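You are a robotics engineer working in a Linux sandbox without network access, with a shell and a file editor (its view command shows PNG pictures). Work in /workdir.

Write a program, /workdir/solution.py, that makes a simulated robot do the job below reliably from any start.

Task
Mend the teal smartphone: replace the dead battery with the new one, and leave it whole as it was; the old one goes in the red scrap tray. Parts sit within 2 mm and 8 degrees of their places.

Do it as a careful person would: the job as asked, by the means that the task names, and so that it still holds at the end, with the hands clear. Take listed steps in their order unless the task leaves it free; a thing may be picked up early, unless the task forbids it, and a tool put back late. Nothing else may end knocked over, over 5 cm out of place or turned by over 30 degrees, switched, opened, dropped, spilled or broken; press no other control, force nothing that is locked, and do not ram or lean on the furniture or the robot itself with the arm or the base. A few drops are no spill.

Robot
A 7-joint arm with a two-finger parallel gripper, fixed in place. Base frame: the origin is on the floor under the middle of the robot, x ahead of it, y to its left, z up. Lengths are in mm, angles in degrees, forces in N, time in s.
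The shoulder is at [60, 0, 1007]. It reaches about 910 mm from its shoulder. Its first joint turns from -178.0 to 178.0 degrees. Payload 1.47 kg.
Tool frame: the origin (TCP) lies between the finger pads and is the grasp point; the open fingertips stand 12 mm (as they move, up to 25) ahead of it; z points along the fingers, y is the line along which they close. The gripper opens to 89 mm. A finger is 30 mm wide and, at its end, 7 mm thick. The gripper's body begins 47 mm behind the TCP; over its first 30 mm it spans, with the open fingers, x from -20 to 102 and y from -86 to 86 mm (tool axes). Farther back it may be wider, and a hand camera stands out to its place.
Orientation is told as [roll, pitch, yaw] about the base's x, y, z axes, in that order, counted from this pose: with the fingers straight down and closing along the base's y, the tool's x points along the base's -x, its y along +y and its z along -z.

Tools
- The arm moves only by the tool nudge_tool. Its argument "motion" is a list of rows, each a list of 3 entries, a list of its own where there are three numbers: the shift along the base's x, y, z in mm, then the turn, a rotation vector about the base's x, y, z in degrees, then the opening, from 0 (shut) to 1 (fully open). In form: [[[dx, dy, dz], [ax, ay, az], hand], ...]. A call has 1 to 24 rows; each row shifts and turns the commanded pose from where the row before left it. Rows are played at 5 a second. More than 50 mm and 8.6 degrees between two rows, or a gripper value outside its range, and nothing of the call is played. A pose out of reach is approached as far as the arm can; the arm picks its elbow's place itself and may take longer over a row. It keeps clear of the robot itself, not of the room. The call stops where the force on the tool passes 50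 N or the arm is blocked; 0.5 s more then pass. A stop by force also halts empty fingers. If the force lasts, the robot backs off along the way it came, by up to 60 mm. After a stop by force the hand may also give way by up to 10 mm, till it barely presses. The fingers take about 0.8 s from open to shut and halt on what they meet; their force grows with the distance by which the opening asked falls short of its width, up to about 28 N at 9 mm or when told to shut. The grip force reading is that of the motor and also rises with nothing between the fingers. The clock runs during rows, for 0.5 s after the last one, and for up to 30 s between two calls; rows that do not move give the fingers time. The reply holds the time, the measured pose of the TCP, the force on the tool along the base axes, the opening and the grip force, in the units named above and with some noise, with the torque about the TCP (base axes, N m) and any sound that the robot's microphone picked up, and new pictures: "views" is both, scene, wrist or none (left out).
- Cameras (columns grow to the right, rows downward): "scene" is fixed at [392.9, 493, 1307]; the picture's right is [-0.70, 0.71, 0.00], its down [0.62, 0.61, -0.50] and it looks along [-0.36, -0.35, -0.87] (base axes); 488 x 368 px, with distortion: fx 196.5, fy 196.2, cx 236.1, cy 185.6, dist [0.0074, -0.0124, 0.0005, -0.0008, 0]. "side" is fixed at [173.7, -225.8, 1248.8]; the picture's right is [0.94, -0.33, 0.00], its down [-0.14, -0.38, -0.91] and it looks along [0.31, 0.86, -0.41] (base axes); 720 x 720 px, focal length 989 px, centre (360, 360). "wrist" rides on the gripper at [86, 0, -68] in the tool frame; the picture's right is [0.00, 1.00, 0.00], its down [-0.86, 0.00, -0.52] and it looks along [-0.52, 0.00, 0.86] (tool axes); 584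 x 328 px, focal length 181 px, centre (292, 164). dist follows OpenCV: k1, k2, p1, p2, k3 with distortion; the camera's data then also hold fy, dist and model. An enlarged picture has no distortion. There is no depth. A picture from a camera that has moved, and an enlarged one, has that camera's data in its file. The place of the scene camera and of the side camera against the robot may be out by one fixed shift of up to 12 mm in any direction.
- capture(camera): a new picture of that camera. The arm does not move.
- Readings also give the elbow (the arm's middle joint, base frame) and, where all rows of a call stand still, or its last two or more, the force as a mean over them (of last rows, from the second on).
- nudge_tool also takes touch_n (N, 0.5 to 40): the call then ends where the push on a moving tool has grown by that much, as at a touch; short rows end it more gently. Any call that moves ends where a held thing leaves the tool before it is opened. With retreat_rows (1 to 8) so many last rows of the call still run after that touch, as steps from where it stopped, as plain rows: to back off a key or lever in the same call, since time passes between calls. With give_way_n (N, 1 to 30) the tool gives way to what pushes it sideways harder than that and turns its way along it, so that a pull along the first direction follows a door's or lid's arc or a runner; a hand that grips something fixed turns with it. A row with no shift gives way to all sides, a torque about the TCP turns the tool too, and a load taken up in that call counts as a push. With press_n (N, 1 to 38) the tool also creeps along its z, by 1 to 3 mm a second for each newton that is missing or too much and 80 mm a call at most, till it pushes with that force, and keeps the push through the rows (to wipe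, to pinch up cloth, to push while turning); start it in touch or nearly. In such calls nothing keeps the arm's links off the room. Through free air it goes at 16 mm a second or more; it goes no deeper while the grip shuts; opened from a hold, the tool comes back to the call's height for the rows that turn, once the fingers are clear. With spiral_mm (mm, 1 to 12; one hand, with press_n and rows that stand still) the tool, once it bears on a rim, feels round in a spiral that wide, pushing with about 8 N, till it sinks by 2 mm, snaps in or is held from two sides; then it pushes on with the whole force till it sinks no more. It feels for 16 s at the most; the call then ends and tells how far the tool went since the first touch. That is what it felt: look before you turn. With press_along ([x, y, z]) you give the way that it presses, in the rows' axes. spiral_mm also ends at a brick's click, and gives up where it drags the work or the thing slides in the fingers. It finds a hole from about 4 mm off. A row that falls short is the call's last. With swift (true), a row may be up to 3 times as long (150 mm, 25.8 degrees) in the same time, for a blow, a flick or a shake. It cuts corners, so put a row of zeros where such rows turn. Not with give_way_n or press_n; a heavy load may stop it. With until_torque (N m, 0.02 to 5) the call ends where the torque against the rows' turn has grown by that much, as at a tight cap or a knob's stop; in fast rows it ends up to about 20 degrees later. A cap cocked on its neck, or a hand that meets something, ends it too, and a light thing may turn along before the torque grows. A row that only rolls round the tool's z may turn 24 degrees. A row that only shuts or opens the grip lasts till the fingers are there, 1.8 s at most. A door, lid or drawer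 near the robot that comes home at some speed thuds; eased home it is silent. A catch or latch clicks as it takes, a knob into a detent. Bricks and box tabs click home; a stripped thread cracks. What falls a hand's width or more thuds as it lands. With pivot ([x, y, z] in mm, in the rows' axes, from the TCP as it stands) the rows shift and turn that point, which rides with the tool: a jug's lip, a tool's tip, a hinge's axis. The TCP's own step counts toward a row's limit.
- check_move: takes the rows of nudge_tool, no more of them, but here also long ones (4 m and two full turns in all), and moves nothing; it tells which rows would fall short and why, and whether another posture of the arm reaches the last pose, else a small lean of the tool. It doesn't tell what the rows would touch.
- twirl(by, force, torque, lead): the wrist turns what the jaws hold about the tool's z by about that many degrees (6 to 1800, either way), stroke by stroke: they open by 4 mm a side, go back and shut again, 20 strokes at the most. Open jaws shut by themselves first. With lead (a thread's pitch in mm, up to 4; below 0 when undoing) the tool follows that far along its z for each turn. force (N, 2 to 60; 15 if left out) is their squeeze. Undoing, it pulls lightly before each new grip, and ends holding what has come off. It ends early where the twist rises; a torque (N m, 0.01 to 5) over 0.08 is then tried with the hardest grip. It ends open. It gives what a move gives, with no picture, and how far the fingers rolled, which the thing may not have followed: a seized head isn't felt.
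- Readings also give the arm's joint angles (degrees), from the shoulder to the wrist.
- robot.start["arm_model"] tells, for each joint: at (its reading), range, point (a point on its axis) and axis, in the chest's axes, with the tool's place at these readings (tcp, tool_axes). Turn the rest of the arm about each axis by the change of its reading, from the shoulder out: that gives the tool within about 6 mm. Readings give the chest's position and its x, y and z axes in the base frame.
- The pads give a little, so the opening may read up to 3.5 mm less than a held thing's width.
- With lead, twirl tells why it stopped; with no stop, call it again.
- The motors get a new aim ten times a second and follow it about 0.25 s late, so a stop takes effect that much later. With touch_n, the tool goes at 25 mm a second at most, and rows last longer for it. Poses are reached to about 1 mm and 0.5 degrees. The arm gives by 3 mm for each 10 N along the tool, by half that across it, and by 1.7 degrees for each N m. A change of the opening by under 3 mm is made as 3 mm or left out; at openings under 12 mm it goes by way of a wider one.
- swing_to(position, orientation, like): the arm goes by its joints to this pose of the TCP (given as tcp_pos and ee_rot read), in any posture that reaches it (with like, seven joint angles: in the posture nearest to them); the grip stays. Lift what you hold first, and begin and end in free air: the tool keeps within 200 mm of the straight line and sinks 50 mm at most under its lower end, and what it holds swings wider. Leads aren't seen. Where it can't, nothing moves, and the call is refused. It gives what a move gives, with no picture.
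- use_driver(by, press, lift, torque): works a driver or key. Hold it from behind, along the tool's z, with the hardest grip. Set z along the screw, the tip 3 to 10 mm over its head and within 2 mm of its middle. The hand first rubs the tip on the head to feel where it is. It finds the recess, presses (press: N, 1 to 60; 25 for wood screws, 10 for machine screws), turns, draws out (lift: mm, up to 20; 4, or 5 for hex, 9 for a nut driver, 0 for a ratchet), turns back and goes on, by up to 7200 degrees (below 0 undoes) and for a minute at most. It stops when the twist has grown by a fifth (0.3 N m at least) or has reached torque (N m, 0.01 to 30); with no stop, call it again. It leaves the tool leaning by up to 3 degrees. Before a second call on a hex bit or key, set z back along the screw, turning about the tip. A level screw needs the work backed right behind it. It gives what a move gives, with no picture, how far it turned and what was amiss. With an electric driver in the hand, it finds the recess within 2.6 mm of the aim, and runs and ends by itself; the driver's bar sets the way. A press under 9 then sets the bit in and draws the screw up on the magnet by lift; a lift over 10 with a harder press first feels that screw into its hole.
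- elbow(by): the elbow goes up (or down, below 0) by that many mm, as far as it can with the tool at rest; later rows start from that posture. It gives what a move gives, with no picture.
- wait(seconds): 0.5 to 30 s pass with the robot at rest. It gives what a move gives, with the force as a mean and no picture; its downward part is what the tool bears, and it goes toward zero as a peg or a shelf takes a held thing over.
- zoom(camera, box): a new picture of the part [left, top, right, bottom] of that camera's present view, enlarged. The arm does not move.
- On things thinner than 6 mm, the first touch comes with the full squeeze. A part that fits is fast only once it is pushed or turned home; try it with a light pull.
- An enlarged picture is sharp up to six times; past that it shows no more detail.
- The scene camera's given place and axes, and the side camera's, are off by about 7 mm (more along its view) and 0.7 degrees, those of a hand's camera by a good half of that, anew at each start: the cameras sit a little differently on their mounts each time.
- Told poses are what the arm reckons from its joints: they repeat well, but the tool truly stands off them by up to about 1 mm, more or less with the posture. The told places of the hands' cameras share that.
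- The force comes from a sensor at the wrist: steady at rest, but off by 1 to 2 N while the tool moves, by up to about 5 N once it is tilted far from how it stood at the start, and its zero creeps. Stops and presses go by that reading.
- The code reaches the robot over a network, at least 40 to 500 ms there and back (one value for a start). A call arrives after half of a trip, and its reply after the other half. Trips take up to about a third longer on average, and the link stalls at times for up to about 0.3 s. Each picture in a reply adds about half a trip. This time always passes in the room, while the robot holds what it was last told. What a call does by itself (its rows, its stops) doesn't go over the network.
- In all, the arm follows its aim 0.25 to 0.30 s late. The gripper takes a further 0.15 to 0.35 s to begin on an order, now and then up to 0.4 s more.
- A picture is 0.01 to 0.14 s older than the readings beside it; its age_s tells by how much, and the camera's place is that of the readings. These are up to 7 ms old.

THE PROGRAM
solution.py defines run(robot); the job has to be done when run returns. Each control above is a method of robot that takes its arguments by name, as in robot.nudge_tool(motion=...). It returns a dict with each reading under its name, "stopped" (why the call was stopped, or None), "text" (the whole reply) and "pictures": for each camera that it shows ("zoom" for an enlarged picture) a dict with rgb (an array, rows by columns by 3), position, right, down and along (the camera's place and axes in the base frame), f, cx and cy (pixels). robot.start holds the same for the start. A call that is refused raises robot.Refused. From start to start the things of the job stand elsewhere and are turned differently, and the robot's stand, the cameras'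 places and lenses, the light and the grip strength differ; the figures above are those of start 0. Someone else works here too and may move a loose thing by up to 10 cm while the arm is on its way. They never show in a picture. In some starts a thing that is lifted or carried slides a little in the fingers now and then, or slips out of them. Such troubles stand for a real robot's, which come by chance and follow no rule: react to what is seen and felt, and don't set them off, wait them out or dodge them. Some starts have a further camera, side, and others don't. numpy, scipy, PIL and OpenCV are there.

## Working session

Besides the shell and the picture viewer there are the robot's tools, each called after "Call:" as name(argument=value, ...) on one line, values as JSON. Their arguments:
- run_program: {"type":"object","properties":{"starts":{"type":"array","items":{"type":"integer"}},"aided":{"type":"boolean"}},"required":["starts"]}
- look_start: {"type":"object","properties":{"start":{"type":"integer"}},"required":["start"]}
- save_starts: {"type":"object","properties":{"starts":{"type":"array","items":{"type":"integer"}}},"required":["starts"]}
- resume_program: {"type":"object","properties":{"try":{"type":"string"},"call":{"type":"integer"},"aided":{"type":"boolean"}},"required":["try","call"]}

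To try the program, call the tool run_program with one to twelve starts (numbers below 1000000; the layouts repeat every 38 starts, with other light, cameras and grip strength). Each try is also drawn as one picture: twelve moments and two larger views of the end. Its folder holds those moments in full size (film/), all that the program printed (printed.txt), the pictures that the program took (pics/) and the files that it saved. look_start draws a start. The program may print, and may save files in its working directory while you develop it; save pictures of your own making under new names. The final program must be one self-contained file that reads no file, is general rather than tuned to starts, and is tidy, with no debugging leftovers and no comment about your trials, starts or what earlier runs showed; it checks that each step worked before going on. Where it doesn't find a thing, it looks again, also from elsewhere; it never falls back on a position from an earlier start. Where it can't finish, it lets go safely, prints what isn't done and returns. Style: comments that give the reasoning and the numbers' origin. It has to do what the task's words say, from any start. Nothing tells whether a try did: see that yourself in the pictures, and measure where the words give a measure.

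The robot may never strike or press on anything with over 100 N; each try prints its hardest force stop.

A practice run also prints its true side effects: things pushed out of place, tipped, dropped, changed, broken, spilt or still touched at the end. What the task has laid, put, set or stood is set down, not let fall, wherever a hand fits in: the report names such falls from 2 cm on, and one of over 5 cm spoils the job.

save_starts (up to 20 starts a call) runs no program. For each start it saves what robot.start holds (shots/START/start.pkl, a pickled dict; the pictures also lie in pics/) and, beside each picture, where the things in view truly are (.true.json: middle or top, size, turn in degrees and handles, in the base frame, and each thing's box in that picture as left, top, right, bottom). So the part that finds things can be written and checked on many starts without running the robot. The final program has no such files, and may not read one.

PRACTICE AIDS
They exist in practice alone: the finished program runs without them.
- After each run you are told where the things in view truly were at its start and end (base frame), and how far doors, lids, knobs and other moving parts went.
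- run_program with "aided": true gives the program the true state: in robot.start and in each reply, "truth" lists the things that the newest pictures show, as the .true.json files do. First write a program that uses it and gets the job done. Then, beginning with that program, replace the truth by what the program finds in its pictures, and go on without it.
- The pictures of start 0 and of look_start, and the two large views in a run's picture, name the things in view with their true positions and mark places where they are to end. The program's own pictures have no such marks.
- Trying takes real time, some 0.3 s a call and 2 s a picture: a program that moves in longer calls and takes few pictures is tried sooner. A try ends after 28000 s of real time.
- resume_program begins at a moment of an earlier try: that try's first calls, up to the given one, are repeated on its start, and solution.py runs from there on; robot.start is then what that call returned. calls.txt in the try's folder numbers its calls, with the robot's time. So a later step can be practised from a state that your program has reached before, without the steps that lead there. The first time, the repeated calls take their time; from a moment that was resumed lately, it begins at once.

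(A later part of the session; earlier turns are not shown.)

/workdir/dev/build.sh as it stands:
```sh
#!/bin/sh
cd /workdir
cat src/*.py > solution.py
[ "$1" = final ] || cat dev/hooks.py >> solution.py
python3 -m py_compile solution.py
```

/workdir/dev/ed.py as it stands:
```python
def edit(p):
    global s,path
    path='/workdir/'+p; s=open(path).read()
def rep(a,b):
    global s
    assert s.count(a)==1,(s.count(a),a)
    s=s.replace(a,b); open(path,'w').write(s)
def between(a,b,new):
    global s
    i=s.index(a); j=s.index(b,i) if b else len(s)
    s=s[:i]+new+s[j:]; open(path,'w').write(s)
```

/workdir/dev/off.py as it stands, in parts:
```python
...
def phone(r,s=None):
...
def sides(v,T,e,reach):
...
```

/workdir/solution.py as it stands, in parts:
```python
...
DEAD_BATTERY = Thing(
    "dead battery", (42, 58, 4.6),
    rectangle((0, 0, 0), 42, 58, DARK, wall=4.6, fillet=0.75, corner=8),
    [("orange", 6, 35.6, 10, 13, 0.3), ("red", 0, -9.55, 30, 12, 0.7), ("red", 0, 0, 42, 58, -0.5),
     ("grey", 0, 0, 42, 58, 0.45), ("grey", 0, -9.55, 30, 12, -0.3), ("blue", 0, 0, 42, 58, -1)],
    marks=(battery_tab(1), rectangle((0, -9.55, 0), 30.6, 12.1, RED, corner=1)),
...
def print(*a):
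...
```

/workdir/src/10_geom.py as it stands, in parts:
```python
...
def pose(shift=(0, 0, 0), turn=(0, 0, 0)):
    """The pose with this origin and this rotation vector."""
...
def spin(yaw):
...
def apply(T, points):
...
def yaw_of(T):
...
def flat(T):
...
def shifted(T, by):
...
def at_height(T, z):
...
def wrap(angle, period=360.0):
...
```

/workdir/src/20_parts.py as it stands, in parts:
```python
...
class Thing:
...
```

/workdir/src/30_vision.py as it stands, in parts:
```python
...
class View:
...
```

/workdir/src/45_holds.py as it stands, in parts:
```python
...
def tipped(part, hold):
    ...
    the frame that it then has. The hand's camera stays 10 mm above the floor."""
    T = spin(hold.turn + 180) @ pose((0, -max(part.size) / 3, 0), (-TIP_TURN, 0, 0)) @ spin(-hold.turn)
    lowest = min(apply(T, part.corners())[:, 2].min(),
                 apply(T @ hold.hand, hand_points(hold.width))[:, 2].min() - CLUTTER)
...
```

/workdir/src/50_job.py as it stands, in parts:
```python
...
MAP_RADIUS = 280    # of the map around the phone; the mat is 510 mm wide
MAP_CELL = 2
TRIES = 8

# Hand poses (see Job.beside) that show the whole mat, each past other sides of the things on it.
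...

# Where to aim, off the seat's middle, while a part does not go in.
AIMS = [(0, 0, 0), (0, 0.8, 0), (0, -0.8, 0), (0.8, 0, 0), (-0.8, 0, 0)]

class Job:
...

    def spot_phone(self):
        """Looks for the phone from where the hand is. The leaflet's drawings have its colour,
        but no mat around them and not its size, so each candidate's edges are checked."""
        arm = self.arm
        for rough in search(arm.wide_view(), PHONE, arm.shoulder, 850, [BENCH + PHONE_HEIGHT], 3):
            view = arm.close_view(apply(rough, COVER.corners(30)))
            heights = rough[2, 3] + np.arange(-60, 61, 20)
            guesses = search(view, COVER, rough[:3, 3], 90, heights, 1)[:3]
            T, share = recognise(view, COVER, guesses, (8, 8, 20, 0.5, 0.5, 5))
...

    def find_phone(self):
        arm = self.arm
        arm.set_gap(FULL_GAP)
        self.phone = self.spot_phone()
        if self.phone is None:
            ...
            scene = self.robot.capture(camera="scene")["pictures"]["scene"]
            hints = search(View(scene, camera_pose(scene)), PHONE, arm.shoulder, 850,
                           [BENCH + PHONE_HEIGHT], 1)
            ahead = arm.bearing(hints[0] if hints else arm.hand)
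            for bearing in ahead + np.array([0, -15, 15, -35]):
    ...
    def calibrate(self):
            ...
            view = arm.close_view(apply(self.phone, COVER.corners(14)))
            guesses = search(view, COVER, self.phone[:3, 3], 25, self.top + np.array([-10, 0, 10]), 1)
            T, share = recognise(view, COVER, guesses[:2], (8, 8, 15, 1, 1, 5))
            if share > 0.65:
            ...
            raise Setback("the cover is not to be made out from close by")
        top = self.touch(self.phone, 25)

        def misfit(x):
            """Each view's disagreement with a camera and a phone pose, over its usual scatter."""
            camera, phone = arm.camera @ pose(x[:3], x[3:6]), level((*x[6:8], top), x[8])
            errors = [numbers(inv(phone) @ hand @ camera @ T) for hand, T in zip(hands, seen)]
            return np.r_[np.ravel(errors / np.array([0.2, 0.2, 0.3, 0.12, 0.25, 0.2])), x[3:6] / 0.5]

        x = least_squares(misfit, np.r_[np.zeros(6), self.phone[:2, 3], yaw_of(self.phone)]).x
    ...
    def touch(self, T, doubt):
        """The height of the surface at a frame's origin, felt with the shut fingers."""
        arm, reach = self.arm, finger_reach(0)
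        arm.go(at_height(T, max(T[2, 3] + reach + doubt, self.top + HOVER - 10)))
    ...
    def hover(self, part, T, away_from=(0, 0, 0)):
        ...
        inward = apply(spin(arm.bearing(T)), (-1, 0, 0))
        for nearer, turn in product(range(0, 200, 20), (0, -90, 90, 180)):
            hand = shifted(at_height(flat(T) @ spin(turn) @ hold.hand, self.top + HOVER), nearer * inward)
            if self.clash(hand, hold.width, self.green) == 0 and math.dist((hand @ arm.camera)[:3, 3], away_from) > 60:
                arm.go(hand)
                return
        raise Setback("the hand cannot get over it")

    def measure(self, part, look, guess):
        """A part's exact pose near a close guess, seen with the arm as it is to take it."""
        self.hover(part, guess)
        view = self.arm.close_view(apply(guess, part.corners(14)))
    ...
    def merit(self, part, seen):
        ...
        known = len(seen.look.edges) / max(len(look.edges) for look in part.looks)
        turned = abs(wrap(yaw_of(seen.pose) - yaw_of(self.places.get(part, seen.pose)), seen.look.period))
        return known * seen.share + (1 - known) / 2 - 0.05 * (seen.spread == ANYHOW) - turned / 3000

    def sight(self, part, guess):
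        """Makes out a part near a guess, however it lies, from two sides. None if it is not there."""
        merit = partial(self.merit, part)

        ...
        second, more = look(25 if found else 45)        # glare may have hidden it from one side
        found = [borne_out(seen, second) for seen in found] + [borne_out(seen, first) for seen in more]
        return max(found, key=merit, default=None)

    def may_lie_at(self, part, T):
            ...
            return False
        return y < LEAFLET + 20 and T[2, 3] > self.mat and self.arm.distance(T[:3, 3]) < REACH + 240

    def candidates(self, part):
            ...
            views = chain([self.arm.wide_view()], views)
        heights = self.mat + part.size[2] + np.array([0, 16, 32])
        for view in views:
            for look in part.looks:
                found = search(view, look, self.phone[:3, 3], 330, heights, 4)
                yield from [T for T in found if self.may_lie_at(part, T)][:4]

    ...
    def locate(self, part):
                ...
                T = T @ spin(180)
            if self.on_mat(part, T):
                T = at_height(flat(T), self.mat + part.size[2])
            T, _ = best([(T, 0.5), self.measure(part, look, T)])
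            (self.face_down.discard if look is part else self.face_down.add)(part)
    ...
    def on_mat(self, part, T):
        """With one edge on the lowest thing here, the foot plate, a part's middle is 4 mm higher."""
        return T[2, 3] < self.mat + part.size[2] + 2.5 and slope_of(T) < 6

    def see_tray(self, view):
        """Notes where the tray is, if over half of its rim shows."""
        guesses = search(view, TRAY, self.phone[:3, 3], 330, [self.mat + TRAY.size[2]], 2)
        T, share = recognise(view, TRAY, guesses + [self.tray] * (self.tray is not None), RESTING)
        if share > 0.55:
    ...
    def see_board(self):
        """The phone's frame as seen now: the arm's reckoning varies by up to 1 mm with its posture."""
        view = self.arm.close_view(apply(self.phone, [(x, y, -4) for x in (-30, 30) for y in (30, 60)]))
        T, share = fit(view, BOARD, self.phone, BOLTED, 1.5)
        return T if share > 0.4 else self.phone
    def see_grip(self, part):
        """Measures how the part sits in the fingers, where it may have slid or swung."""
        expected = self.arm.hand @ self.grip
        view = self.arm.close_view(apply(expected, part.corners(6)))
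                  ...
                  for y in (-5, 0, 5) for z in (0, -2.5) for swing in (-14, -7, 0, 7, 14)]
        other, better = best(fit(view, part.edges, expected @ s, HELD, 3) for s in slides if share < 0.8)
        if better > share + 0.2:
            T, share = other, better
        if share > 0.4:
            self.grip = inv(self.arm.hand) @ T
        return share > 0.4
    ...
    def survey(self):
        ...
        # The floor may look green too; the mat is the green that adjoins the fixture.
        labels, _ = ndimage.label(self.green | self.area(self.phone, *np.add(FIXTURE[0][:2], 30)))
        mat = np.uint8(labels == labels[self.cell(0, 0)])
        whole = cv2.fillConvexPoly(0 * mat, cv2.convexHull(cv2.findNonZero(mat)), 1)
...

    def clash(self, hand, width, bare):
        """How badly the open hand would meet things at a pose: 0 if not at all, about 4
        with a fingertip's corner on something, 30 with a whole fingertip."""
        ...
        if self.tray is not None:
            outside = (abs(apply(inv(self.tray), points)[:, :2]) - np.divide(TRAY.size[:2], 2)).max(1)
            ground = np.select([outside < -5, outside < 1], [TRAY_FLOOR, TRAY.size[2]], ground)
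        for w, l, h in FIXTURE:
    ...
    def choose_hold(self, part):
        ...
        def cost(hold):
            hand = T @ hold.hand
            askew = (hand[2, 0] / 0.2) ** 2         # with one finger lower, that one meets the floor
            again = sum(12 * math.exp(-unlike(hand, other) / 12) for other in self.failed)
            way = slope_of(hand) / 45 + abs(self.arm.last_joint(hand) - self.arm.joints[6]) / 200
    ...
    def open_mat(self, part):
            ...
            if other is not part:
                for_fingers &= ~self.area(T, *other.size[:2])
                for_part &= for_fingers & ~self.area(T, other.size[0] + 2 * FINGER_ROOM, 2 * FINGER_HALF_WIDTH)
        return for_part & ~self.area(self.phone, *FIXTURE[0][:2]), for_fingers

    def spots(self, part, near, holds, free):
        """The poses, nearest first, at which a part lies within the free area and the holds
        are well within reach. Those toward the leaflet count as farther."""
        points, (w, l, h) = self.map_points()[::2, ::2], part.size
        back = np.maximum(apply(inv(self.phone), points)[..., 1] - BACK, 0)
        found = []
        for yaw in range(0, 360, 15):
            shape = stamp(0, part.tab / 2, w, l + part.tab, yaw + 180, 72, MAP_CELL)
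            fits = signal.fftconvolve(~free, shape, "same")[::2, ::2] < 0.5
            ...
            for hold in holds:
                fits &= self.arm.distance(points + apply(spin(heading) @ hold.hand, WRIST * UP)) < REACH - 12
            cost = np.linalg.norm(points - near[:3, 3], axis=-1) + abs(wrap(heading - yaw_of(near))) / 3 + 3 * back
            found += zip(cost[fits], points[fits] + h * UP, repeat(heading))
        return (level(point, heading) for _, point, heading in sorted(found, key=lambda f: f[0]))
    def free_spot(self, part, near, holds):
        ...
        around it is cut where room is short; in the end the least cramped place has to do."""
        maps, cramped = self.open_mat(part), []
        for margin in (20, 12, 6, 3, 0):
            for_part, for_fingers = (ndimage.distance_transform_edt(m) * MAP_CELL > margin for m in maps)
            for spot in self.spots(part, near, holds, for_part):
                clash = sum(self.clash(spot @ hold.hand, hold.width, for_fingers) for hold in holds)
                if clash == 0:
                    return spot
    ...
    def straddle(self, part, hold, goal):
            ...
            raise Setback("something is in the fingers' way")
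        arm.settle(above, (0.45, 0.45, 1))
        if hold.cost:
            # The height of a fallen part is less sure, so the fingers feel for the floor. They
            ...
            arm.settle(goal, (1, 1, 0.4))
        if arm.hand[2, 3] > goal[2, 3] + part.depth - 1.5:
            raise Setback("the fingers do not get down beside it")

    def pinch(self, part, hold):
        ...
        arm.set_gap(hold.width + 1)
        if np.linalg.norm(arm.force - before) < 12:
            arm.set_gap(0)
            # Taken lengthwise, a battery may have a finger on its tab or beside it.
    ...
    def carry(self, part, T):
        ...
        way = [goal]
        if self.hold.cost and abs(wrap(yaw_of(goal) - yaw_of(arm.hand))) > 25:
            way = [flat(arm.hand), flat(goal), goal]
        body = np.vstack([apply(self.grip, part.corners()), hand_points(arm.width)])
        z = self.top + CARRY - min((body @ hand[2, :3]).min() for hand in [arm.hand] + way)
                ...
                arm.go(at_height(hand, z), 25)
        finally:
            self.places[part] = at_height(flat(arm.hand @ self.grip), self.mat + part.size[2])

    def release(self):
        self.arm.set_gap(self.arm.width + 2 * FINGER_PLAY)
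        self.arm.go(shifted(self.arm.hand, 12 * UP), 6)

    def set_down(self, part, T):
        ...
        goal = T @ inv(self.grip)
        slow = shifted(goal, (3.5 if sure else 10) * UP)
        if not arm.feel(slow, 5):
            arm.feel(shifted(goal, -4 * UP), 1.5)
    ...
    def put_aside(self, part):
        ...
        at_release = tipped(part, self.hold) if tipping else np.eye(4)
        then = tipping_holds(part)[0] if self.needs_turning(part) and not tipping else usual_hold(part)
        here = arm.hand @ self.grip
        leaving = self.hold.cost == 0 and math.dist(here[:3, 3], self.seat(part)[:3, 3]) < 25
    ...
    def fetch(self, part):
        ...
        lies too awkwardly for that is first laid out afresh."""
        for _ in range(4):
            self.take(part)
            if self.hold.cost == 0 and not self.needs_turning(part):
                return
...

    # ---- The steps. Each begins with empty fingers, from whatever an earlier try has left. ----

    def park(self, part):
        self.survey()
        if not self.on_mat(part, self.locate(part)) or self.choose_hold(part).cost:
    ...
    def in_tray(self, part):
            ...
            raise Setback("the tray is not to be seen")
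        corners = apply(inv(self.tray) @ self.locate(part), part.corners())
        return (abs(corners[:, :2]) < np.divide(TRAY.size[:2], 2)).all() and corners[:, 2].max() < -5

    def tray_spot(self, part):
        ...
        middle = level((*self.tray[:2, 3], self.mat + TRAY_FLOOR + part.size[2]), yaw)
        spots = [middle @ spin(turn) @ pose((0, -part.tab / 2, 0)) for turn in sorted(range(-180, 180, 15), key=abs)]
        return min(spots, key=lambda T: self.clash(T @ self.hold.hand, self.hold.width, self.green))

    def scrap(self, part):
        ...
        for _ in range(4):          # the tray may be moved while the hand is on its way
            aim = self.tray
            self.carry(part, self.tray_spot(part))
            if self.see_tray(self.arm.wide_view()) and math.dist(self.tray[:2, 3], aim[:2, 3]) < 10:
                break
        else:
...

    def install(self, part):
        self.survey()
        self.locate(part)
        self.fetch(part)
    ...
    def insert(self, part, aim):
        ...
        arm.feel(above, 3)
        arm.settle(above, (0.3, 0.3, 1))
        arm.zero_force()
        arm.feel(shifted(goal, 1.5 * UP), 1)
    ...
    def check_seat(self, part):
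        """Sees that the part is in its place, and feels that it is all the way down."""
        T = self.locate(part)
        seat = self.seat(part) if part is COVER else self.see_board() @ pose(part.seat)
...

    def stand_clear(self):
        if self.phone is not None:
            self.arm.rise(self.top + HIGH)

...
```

```bash
cd /workdir && cp -r src src_v4 && cat > /tmp/tidy.py <<'EOF'
exec(open('/workdir/dev/ed.py').read())
edit('src/45_holds.py')
rep('''    T = spin(hold.turn + 180) @ pose((0, -max(part.size) / 3, 0), (-TIP_TURN, 0, 0)) @ spin(-hold.turn)
''','''    on_end = pose((0, -max(part.size) / 3, 0), (-TIP_TURN, 0, 0))
    T = spin(hold.turn + 180) @ on_end @ spin(-hold.turn)
''')
edit('src/50_job.py')
rep('''MAP_CELL = 2
TRIES = 8
''','''MAP_CELL = 2        # finer than the fingers' play
TRIES = 8           # for each step; a fallen part may take several to lie right again
''')
rep('''# Where to aim, off the seat's middle, while a part does not go in.
''','''# Where to aim, off the seat's middle, while a part does not go in: by about its play there.
''')
rep('''        for rough in search(arm.wide_view(), PHONE, arm.shoulder, 850, [BENCH + PHONE_HEIGHT], 3):
            view = arm.close_view(apply(rough, COVER.corners(30)))
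            heights = rough[2, 3] + np.arange(-60, 61, 20)
''','''        for rough in self.phone_likes(arm.wide_view(), 3):
            view = arm.close_view(apply(rough, COVER.corners(30)))
            heights = rough[2, 3] + np.arange(-60, 61, 20)      # its size tells its height
''')
rep('''    def spot_phone(self):
''','''    def phone_likes(self, view, count):
        """What looks most like the phone, as far out as the arm can work."""
        return search(view, PHONE, self.arm.shoulder, 850, [BENCH + PHONE_HEIGHT], count)

    def spot_phone(self):
''')
rep('''            hints = search(View(scene, camera_pose(scene)), PHONE, arm.shoulder, 850,
                           [BENCH + PHONE_HEIGHT], 1)
''','''            hints = self.phone_likes(View(scene, camera_pose(scene)), 1)
''')
rep('''    def find_phone(self):
        arm = self.arm
''','''    def find_phone(self):
        """Finds the phone, takes the hand there, and balances the camera's colours on the mat."""
        arm = self.arm
''')
rep('''            guesses = search(view, COVER, self.phone[:3, 3], 25, self.top + np.array([-10, 0, 10]), 1)
''','''            heights = self.top + np.array([-10, 0, 10])
            guesses = search(view, COVER, self.phone[:3, 3], 25, heights, 1)
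''')
rep('''        top = self.touch(self.phone, 25)

        def misfit(x):
            """Each view's disagreement with a camera and a phone pose, over its usual scatter."""
''','''        top = self.touch(self.phone, 25)
        scatter = np.array([0.2, 0.2, 0.3, 0.12, 0.25, 0.2])    # of one fit, in mm and degrees

        def misfit(x):
            """How far each view disagrees with a camera and a phone pose, and how far the
            camera is turned against the half degree that its mount allows."""
''')
rep('''            return np.r_[np.ravel(errors / np.array([0.2, 0.2, 0.3, 0.12, 0.25, 0.2])), x[3:6] / 0.5]
''','''            return np.r_[np.ravel(errors / scatter), x[3:6] / 0.5]
''')
rep('''        """The height of the surface at a frame's origin, felt with the shut fingers."""
''','''        """The height of the surface at a frame's origin, felt with the shut fingers. It may
        be off by the doubt; the last 3 mm above where it should be are gone more slowly."""
''')
rep('''        for nearer, turn in product(range(0, 200, 20), (0, -90, 90, 180)):
            hand = shifted(at_height(flat(T) @ spin(turn) @ hold.hand, self.top + HOVER), nearer * inward)
            if self.clash(hand, hold.width, self.green) == 0 and math.dist((hand @ arm.camera)[:3, 3], away_from) > 60:
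                arm.go(hand)
''','''        for nearer, turn in product(range(0, 200, 20), (0, -90, 90, 180)):
            hand = shifted(flat(T) @ spin(turn) @ hold.hand, nearer * inward)
            hand = at_height(hand, self.top + HOVER)
            # At this height, eyes 60 mm apart see a part from sides some 20 degrees apart.
            apart = math.dist((hand @ arm.camera)[:3, 3], away_from) > 60
            if apart and self.clash(hand, hold.width, self.green) == 0:
                arm.go(hand)
''')
rep('''        """A part's exact pose near a close guess, seen with the arm as it is to take it."""
''','''        """A part's exact pose near a close guess, seen with the arm as it is to take it. The
        short reach keeps to the right edges, the long one copes with 2 mm and 8 degrees."""
''')
rep('''        turned = abs(wrap(yaw_of(seen.pose) - yaw_of(self.places.get(part, seen.pose)), seen.look.period))
        return known * seen.share + (1 - known) / 2 - 0.05 * (seen.spread == ANYHOW) - turned / 3000
''','''        last = self.places.get(part, seen.pose)
        turned = abs(wrap(yaw_of(seen.pose) - yaw_of(last), seen.look.period))
        handicap = 0.05 * (seen.spread == ANYHOW) + turned / 3000       # enough to break a tie
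        return known * seen.share + (1 - known) / 2 - handicap
''')
rep('''        """Makes out a part near a guess, however it lies, from two sides. None if it is not there."""
''','''        """Makes out a part near a guess, however it lies, from two sides. None if not there."""
''')
rep('''        found = [borne_out(seen, second) for seen in found] + [borne_out(seen, first) for seen in more]
        return max(found, key=merit, default=None)
''','''        pairs = chain(zip(found, repeat(second)), zip(more, repeat(first)))
        return max((borne_out(seen, other) for seen, other in pairs), key=merit, default=None)
''')
rep('''        return y < LEAFLET + 20 and T[2, 3] > self.mat and self.arm.distance(T[:3, 3]) < REACH + 240
''','''        near = self.arm.distance(T[:3, 3]) < REACH + 240
        return near and y < LEAFLET + 20 and T[2, 3] > self.mat
''')
rep('''        heights = self.mat + part.size[2] + np.array([0, 16, 32])
''','''        heights = self.mat + part.size[2] + np.array([0, 16, 32])       # mat to open phone
''')
rep('''                found = search(view, look, self.phone[:3, 3], 330, heights, 4)
''','''                found = search(view, look, self.phone[:3, 3], SEARCH_RADIUS, heights, 4)
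''')
rep('''MAP_CELL = 2 ''','''SEARCH_RADIUS = 330     # around the phone: out to the mat's corners
MAP_CELL = 2 ''')
rep('''        guesses = search(view, TRAY, self.phone[:3, 3], 330, [self.mat + TRAY.size[2]], 2)
''','''        guesses = search(view, TRAY, self.phone[:3, 3], SEARCH_RADIUS, [self.mat + TRAY.size[2]], 2)
''')
rep('''        """With one edge on the lowest thing here, the foot plate, a part's middle is 4 mm higher."""
''','''        """With an edge on the lowest thing here, the foot plate, a part's middle is 4 mm higher."""
''')
rep('''        """The phone's frame as seen now: the arm's reckoning varies by up to 1 mm with its posture."""
        view = self.arm.close_view(apply(self.phone, [(x, y, -4) for x in (-30, 30) for y in (30, 60)]))
''','''        """The phone's frame as seen now: the arm's reckoning varies by 1 mm with its posture."""
        view = self.arm.close_view(apply(self.phone, list(product((-30, 30), (30, 60), [-4]))))
''')
rep('''        """Measures how the part sits in the fingers, where it may have slid or swung."""
''','''        """Measures how the part sits in the fingers. Where it does not look as expected, it
        may have slid or swung further than a fit reaches, so such poses are tried too."""
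''')
rep('''        other, better = best(fit(view, part.edges, expected @ s, HELD, 3) for s in slides if share < 0.8)
        if better > share + 0.2:
            T, share = other, better
        if share > 0.4:
''','''        if share < 0.8:
            other, better = best(fit(view, part.edges, expected @ s, HELD, 3) for s in slides)
            if better > share + 0.2:
                T, share = other, better
        if share > 0.4:         # the fingers hide a good part of it
''')
rep('''        labels, _ = ndimage.label(self.green | self.area(self.phone, *np.add(FIXTURE[0][:2], 30)))
''','''        labels, _ = ndimage.label(self.green | self.area(self.phone, *np.add(FIXTURE[0][:2], 30)))
''')
rep('''            outside = (abs(apply(inv(self.tray), points)[:, :2]) - np.divide(TRAY.size[:2], 2)).max(1)
            ground = np.select''','''            outside = self.outside_tray(points)         # its walls are under 5 mm thick
            ground = np.select''')
rep('''    def clash(self, hand, width, bare):
''','''    def outside_tray(self, points):
        """How far these points lie outside the tray's outline; below 0 if inside."""
        return (abs(apply(inv(self.tray), points)[:, :2]) - np.divide(TRAY.size[:2], 2)).max(1)

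    def clash(self, hand, width, bare):
''')
rep('''        corners = apply(inv(self.tray) @ self.locate(part), part.corners())
        return (abs(corners[:, :2]) < np.divide(TRAY.size[:2], 2)).all() and corners[:, 2].max() < -5
''','''        corners = apply(self.locate(part), part.corners())
        return self.outside_tray(corners).max() < 0 and corners[:, 2].max() < self.tray[2, 3] - 5
''')
rep('''            hand = T @ hold.hand
            askew = (hand[2, 0] / 0.2) ** 2         # with one finger lower, that one meets the floor
''','''            """On the scale of a clash. A hold like one that has failed counts as three corners."""
            hand = T @ hold.hand
            askew = (hand[2, 0] / 0.2) ** 2         # a finger that is lower meets the floor
''')
rep('''                for_fingers &= ~self.area(T, *other.size[:2])
                for_part &= for_fingers & ~self.area(T, other.size[0] + 2 * FINGER_ROOM, 2 * FINGER_HALF_WIDTH)
''','''                kept = self.area(T, other.size[0] + 2 * FINGER_ROOM, 2 * FINGER_HALF_WIDTH)
                for_fingers &= ~self.area(T, *other.size[:2])
                for_part &= for_fingers & ~kept
''')
rep('''        are well within reach. Those toward the leaflet count as farther."""
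''','''        are well within reach. A turn of 3 degrees counts as 1 mm, the way toward the
        leaflet fourfold."""
''')
rep('''        back = np.maximum(apply(inv(self.phone), points)[..., 1] - BACK, 0)
        found = []
''','''        back = np.maximum(apply(inv(self.phone), points)[..., 1] - BACK, 0)
        way = np.linalg.norm(points - near[:3, 3], axis=-1) + 3 * back
        found = []
''')
rep('''                fits &= self.arm.distance(points + apply(spin(heading) @ hold.hand, WRIST * UP)) < REACH - 12
            cost = np.linalg.norm(points - near[:3, 3], axis=-1) + abs(wrap(heading - yaw_of(near))) / 3 + 3 * back
''','''                wrists = points + apply(spin(heading) @ hold.hand, WRIST * UP)
                fits &= self.arm.distance(wrists) < REACH - 12
            cost = way + abs(wrap(heading - yaw_of(near))) / 3
''')
rep('''        maps, cramped = self.open_mat(part), []
        for margin in (20, 12, 6, 3, 0):
            for_part, for_fingers = (ndimage.distance_transform_edt(m) * MAP_CELL > margin for m in maps)
            for spot in self.spots(part, near, holds, for_part):
                clash = sum(self.clash(spot @ hold.hand, hold.width, for_fingers) for hold in holds)
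''','''        rooms = [ndimage.distance_transform_edt(free) * MAP_CELL for free in self.open_mat(part)]
        cramped = []
        for margin in (20, 12, 6, 3, 0):
            for_part, for_fingers = (room > margin for room in rooms)
            for spot in self.spots(part, near, holds, for_part):
                clash = sum(self.clash(spot @ hold.hand, hold.width, for_fingers) for hold in holds)
''')
rep('''        arm.settle(above, (0.45, 0.45, 1))
''','''        arm.settle(above, (0.45, 0.45, 1))      # in the phone the fingers have about 1 mm to spare
''')
rep('''        if arm.hand[2, 3] > goal[2, 3] + part.depth - 1.5:
''','''        if arm.hand[2, 3] > goal[2, 3] + part.depth - 1.5:      # less than 1.5 mm to hold it by
''')
rep('''        if np.linalg.norm(arm.force - before) < 12:
''','''        if np.linalg.norm(arm.force - before) < 12:     # a loose part gives way under far less
''')
rep('''        if self.on_mat(part, T):
            self.green |= self.area(T @ pose((0, part.tab / 2, 0)), part.size[0] + 8, part.size[1] + part.tab + 8)
''','''        if self.on_mat(part, T):        # where it lay, and its shadow of 4 mm, is free now
            w, l, _ = part.size
            self.green |= self.area(T @ pose((0, part.tab / 2, 0)), w + 8, l + part.tab + 8)
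''')
rep('''        if self.hold.cost and abs(wrap(yaw_of(goal) - yaw_of(arm.hand))) > 25:
            way = [flat(arm.hand), flat(goal), goal]
''','''        if self.hold.cost and abs(wrap(yaw_of(goal) - yaw_of(arm.hand))) > 25:
            way = [flat(arm.hand), flat(goal), goal]        # a leaned hand would sweep wide
''')
rep('''        finally:
            self.places''','''        finally:        # if it has fallen, this is where to look first
            self.places''')
rep('''    def release(self):
''','''    def release(self):
        """Opens the fingers and lifts them clear of the part, which is 8 mm high at most."""
''')
rep('''        slow = shifted(goal, (3.5 if sure else 10) * UP)
''','''        slow = shifted(goal, (3.5 if sure else 10) * UP)        # the soonest that it can touch
''')
rep('''        then = tipping_holds(part)[0] if self.needs_turning(part) and not tipping else usual_hold(part)
''','''        to_be_tipped = self.needs_turning(part) and not tipping
        then = tipping_holds(part)[0] if to_be_tipped else usual_hold(part)
''')
rep('''        for _ in range(4):
            self.take(part)
''','''        for _ in range(4):          # free it, turn it over, take it, and one to spare
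            self.take(part)
''')
rep('''    # ---- The steps. Each begins with empty fingers, from whatever an earlier try has left. ----

    def park(self, part):
''','''    # ---- The steps. Each begins with empty fingers, from whatever a setback has left. ----

    def park(self, part):
        """Lays a part on the mat, unless it lies there already with room for the usual hold."""
''')
rep('''        spots = [middle @ spin(turn) @ pose((0, -part.tab / 2, 0)) for turn in sorted(range(-180, 180, 15), key=abs)]
        return min(spots, key=lambda T: self.clash(T @ self.hold.hand, self.hold.width, self.green))
''','''        turns = sorted(range(-180, 180, 15), key=abs)
        spots = [middle @ spin(turn) @ pose((0, -part.tab / 2, 0)) for turn in turns]
        return min(spots, key=lambda T: self.clash(T @ self.hold.hand, self.hold.width, self.green))
''')
rep('''            aim = self.tray
            self.carry(part, self.tray_spot(part))
            if self.see_tray(self.arm.wide_view()) and math.dist(self.tray[:2, 3], aim[:2, 3]) < 10:
''','''            aim = self.tray[:2, 3]
            self.carry(part, self.tray_spot(part))
            if self.see_tray(self.arm.wide_view()) and math.dist(self.tray[:2, 3], aim) < 10:
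''')
rep('''    def install(self, part):
''','''    def install(self, part):
        """Takes a part from wherever it is and fits it into the phone."""
''')
rep('''        arm.settle(above, (0.3, 0.3, 1))
''','''        arm.settle(above, (0.3, 0.3, 1))        # the chamfers take up twice that
''')
rep('''        """Sees that the part is in its place, and feels that it is all the way down."""
''','''        """Sees that the part is in its place, to twice its play, and feels that it is all the
        way down, to half the height at which it would rest on its clips."""
''')
rep('''    def stand_clear(self):
''','''    def stand_clear(self):
        """Takes the hand up, away from everything."""
''')
EOF
python3 /tmp/tidy.py && awk 'length>100{print FILENAME": "FNR": "length}' src/*.py; sed -n 1,20p src/50_job.py; sh dev/build.sh
```

```text
src/50_job.py: 520: 101
# --------------------------------------------------------------------------
# The job.
# --------------------------------------------------------------------------

HOVER = 50          # TCP over the phone's top when empty: even leaned fingers clear it by 20 mm
HIGH = 140          # from there the camera sees half the mat, and the hand has room to swing
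CARRY = 5           # a carried part's underside over the phone's top: 44 mm over the mat
BACK = 30           # parts are put no farther back than this, to keep the hand off the leaflet
MAP_RADIUS = 280    # of the map around the phone; the mat is 510 mm wide
SEARCH_RADIUS = 330     # around the phone: out to the mat's corners
MAP_CELL = 2        # finer than the fingers' play
TRIES = 8           # for each step; a fallen part may take several to lie right again

# Hand poses (see Job.beside) that show the whole mat, each past other sides of the things on it.
LOOKOUTS = [(70, 45, HIGH, 0), (170, -30, HIGH, 0), (30, -110, HIGH, 0), (130, 20, HIGH, -90)]

# Where to aim, off the seat's middle, while a part does not go in: by about its play there.
AIMS = [(0, 0, 0), (0, 0.8, 0), (0, -0.8, 0), (0.8, 0, 0), (-0.8, 0, 0)]
```

```bash
cd /workdir && cat > /tmp/t2.py <<'EOF'
exec(open('/workdir/dev/ed.py').read())
edit('src/50_job.py')
rep("# the chamfers take up twice that","# well within the fit's play")
rep('''HOVER = 50          # TCP over the phone's top when empty: even leaned fingers clear it by 20 mm
HIGH = 140          # from there the camera sees half the mat, and the hand has room to swing
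CARRY = 5           # a carried part's underside over the phone's top: 44 mm over the mat
BACK = 30           # parts are put no farther back than this, to keep the hand off the leaflet
MAP_RADIUS = 280    # of the map around the phone; the mat is 510 mm wide
SEARCH_RADIUS = 330     # around the phone: out to the mat's corners
MAP_CELL = 2        # finer than the fingers' play
TRIES = 8           # for each step; a fallen part may take several to lie right again
''','''HOVER = 50              # TCP over the phone's top when empty: leaned fingers clear it by 20 mm
HIGH = 140              # from there the camera sees half the mat, and the hand has room to swing
CARRY = 5               # a carried part's underside over the phone's top: 44 mm over the mat
BACK = 30               # parts are put no farther back than this, to keep the hand off the leaflet
SEARCH_RADIUS = 330     # around the phone: out to the mat's corners
MAP_RADIUS = 280        # of the map around the phone; the mat is 510 mm wide
MAP_CELL = 2            # finer than the fingers' play
TRIES = 8               # for each step; a fallen part may take several to lie right again
''')
rep('''        return min(spots, key=lambda T: self.clash(T @ self.hold.hand, self.hold.width, self.green))
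''','''        hold = self.hold
        return min(spots, key=lambda T: self.clash(T @ hold.hand, hold.width, self.green))
''')
EOF
python3 /tmp/t2.py; awk 'length>100{print FILENAME": "FNR": "$0}' src/*.py; sh dev/build.sh; diff <(cat src_v3/*.py) <(cat src/*.py) | wc -l
```

```text
src/50_job.py: 520:         return part in self.face_down and part is not DEAD_BATTERY      # scrap may lie either way up
578
```

```bash
cd /workdir && cat > /tmp/t3.py <<'EOF'
exec(open('/workdir/dev/ed.py').read())
edit('src/50_job.py')
rep('''        return part in self.face_down and part is not DEAD_BATTERY      # scrap may lie either way up
''','''        """Scrap may lie either way up; any other part has to be face up."""
        return part in self.face_down and part is not DEAD_BATTERY
''')
EOF
python3 /tmp/t3.py; sh dev/build.sh; cat dev/slipbuild.sh; python3 - <<'EOF'
import ast,builtins,sys
src=open('/workdir/solution.py').read()
# crude undefined-name check
t=ast.parse(src)
defs=set(dir(builtins))
for n in ast.walk(t):
    if isinstance(n,(ast.FunctionDef,ast.ClassDef)): defs.add(n.name)
    if isinstance(n,ast.arg): defs.add(n.arg)
    if isinstance(n,ast.Name) and isinstance(n.ctx,ast.Store): defs.add(n.id)
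    if isinstance(n,ast.alias): defs.add((n.asname or n.name).split('.')[0])
    if isinstance(n,ast.ExceptHandler) and n.name: defs.add(n.name)
print({n.id for n in ast.walk(t) if isinstance(n,ast.Name) and n.id not in defs})
EOF
```

```text
#!/bin/sh
# slipbuild.sh seed chance most lo hi
cd /workdir
cat src/*.py dev/hooks.py > solution.py
echo "SEED='$1'; CHANCE=$2; MOST=$3; OUT=IN=($4,$5); ONLY='$6'" >> solution.py
cat dev/slips.py >> solution.py
python3 -m py_compile solution.py
set()
```

Call:
run_program(starts=[115,118,120,124,128,132], aided=true)

```text
start 115: the program ran to its end; ended at 556 s after 425 calls; force stops 0; side effects: none; picture: runs/039_start115/film.png
truly, at the start (base frame, mm): new battery middle [348.0, 428.0, 754.0], turned 60.0 degrees; smartphone cover middle [353.0, 580.0, 775.0], turned 45.0 degrees; red scrap tray top [228.0, 550.0, 744.0], turned -42.0 degrees; battery rest middle [354.0, 425.0, 746.0], turned 60.0 degrees
truly, at the end (base frame, mm): new battery middle [357.0, 576.0, 773.0], turned 45.0 degrees; smartphone cover middle [353.0, 580.0, 775.0], turned 45.0 degrees; dead battery middle [229.0, 551.0, 746.0], turned -42.0 degrees; red scrap tray top [228.0, 550.0, 744.0], turned -42.0 degrees; scrap tray middle [228.0, 550.0, 752.0], turned -42.0 degrees; battery rest middle [354.0, 425.0, 746.0], turned 60.0 degrees; smartphone leaflet middle [228.0, 833.0, 873.0], turned 49.0 degrees
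 cpu 37

start 118: the program ran to its end; ended at 616 s after 404 calls; force stops 0; side effects: none; picture: runs/039_start118/film.png
truly, at the start (base frame, mm): new battery middle [370.0, 330.0, 754.0], turned 76.0 degrees; smartphone cover middle [424.0, 509.0, 775.0], turned 45.0 degrees; red scrap tray top [272.0, 442.0, 744.0], turned 45.0 degrees; door lever middle [-200.0, 467.0, 1021.0], turned to -0.0 degrees (shut 0.0, open 40.0); scrap tray middle [272.0, 442.0, 752.0], turned 45.0 degrees; smartphone leaflet middle [239.0, 681.0, 873.0], turned 40.0 degrees
truly, at the end (base frame, mm): new battery middle [428.0, 505.0, 773.0], turned 45.0 degrees; smartphone cover middle [424.0, 509.0, 775.0], turned 45.0 degrees; dead battery middle [273.0, 443.0, 746.0], turned -45.0 degrees; red scrap tray top [272.0, 442.0, 744.0], turned 45.0 degrees; scrap tray middle [272.0, 442.0, 752.0], turned 45.0 degrees; battery rest middle [376.0, 328.0, 746.0], turned 76.0 degrees; smartphone leaflet middle [239.0, 681.0, 873.0], turned 40.0 degrees
truly, parts that move: door lever turns from 0 (shut) to 40 (open) degrees: -0 at the start, -0 to -0 on the way, -0 at the end
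 cpu 36

start 120: the program ran to its end; ended at 624 s after 421 calls; force stops 0; side effects: none; picture: runs/039_start120/film.png
truly, at the start (base frame, mm): new battery middle [277.0, 387.0, 754.0], turned 62.0 degrees; smartphone cover middle [283.0, 580.0, 775.0], turned 45.0 degrees; red scrap tray top [131.0, 513.0, 744.0], turned 45.0 degrees; battery rest middle [283.0, 384.0, 746.0], turned 62.0 degrees; scrap tray middle [131.0, 513.0, 752.0], turned 45.0 degrees; smartphone leaflet middle [81.0, 741.0, 873.0], turned 44.0 degrees
truly, at the end (base frame, mm): new battery middle [287.0, 576.0, 773.0], turned 45.0 degrees; smartphone cover middle [283.0, 580.0, 775.0], turned 45.0 degrees; dead battery middle [131.0, 514.0, 746.0], turned -45.0 degrees; red scrap tray top [131.0, 513.0, 744.0], turned 45.0 degrees; scrap tray middle [131.0, 513.0, 752.0], turned 45.0 degrees; smartphone leaflet middle [81.0, 741.0, 873.0], turned 44.0 degrees; battery rest middle [283.0, 384.0, 746.0], turned 62.0 degrees
 cpu 34

start 124: the program ran to its end; ended at 533 s after 398 calls; force stops 0; side effects: none; picture: runs/039_start124/film.png
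truly, at the start (base frame, mm): new battery middle [349.0, 447.0, 754.0], turned 34.0 degrees; smartphone cover middle [389.0, 615.0, 775.0], turned 45.0 degrees; red scrap tray top [261.0, 566.0, 744.0], turned -150.0 degrees; battery rest middle [353.0, 441.0, 746.0], turned 34.0 degrees
truly, at the end (base frame, mm): new battery middle [392.0, 612.0, 773.0], turned 45.0 degrees; smartphone cover middle [389.0, 615.0, 775.0], turned 45.0 degrees; dead battery middle [262.0, 566.0, 746.0], turned -60.0 degrees; red scrap tray top [261.0, 566.0, 744.0], turned -150.0 degrees; scrap tray middle [261.0, 566.0, 752.0], turned -150.0 degrees; battery rest middle [353.0, 441.0, 746.0], turned 34.0 degrees; smartphone leaflet middle [170.0, 776.0, 873.0], turned 45.0 degrees
 cpu 36

start 128: the program ran to its end; ended at 642 s after 416 calls; force stops 0; side effects: none; picture: runs/039_start128/film.png
truly, at the start (base frame, mm): new battery middle [431.0, 366.0, 754.0], turned 66.0 degrees; smartphone cover middle [424.0, 509.0, 775.0], turned 45.0 degrees; red scrap tray top [272.0, 442.0, 744.0], turned 45.0 degrees; door lever middle [-200.0, 467.0, 1021.0], turned to -0.0 degrees (shut 0.0, open 40.0); smartphone leaflet middle [229.0, 671.0, 873.0], turned 49.0 degrees; scrap tray middle [272.0, 442.0, 752.0], turned 45.0 degrees; door middle [-405.0, 263.0, 999.0], turned to 0.0 degrees (shut 0.0, open 100.0)
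truly, at the end (base frame, mm): new battery middle [428.0, 506.0, 773.0], turned 45.0 degrees; smartphone cover middle [424.0, 509.0, 775.0], turned 45.0 degrees; dead battery middle [272.0, 443.0, 746.0], turned -45.0 degrees; red scrap tray top [272.0, 442.0, 744.0], turned 45.0 degrees; scrap tray middle [272.0, 442.0, 752.0], turned 45.0 degrees; smartphone leaflet middle [229.0, 671.0, 873.0], turned 49.0 degrees; battery rest middle [437.0, 363.0, 746.0], turned 66.0 degrees
truly, parts that move: door lever turns from 0 (shut) to 40 (open) degrees: -0 at the start, -0 to -0 on the way, -0 at the end; door turns from 0 (shut) to 100 (open) degrees: 0 at the start, 0 to 0 on the way, 0 at the end
 cpu 34

start 132: the program ran to its end; ended at 589 s after 418 calls; force stops 0; side effects: none; picture: runs/039_start132/film.png
truly, at the start (base frame, mm): new battery middle [422.0, 426.0, 754.0], turned 14.0 degrees; smartphone cover middle [424.0, 580.0, 775.0], turned 45.0 degrees; red scrap tray top [272.0, 513.0, 744.0], turned 45.0 degrees; scrap tray middle [272.0, 513.0, 752.0], turned 45.0 degrees; door lever middle [-200.0, 538.0, 1021.0], turned to -0.0 degrees (shut 0.0, open 40.0); battery rest middle [424.0, 420.0, 746.0], turned 14.0 degrees
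truly, at the end (base frame, mm): new battery middle [428.0, 576.0, 773.0], turned 45.0 degrees; smartphone cover middle [424.0, 580.0, 775.0], turned 45.0 degrees; dead battery middle [278.0, 518.0, 746.0], turned -45.0 degrees; red scrap tray top [272.0, 513.0, 744.0], turned 45.0 degrees; scrap tray middle [272.0, 513.0, 752.0], turned 45.0 degrees; battery rest middle [424.0, 420.0, 746.0], turned 14.0 degrees; smartphone leaflet middle [311.0, 842.0, 873.0], turned 49.0 degrees
truly, parts that move: door lever turns from 0 (shut) to 40 (open) degrees: -0 at the start, -0 to -0 on the way, -0 at the end
 cpu 40
```

```bash
cd /workdir && rm -rf src_v4 && cp -r src src_v4 && sh dev/build.sh final && wc -l solution.py && grep -n "truth\|open(\|_log" solution.py; md5sum solution.py
```

```text
1471 solution.py
35018b1bcfd83a990732efaec88ad407  solution.py
```

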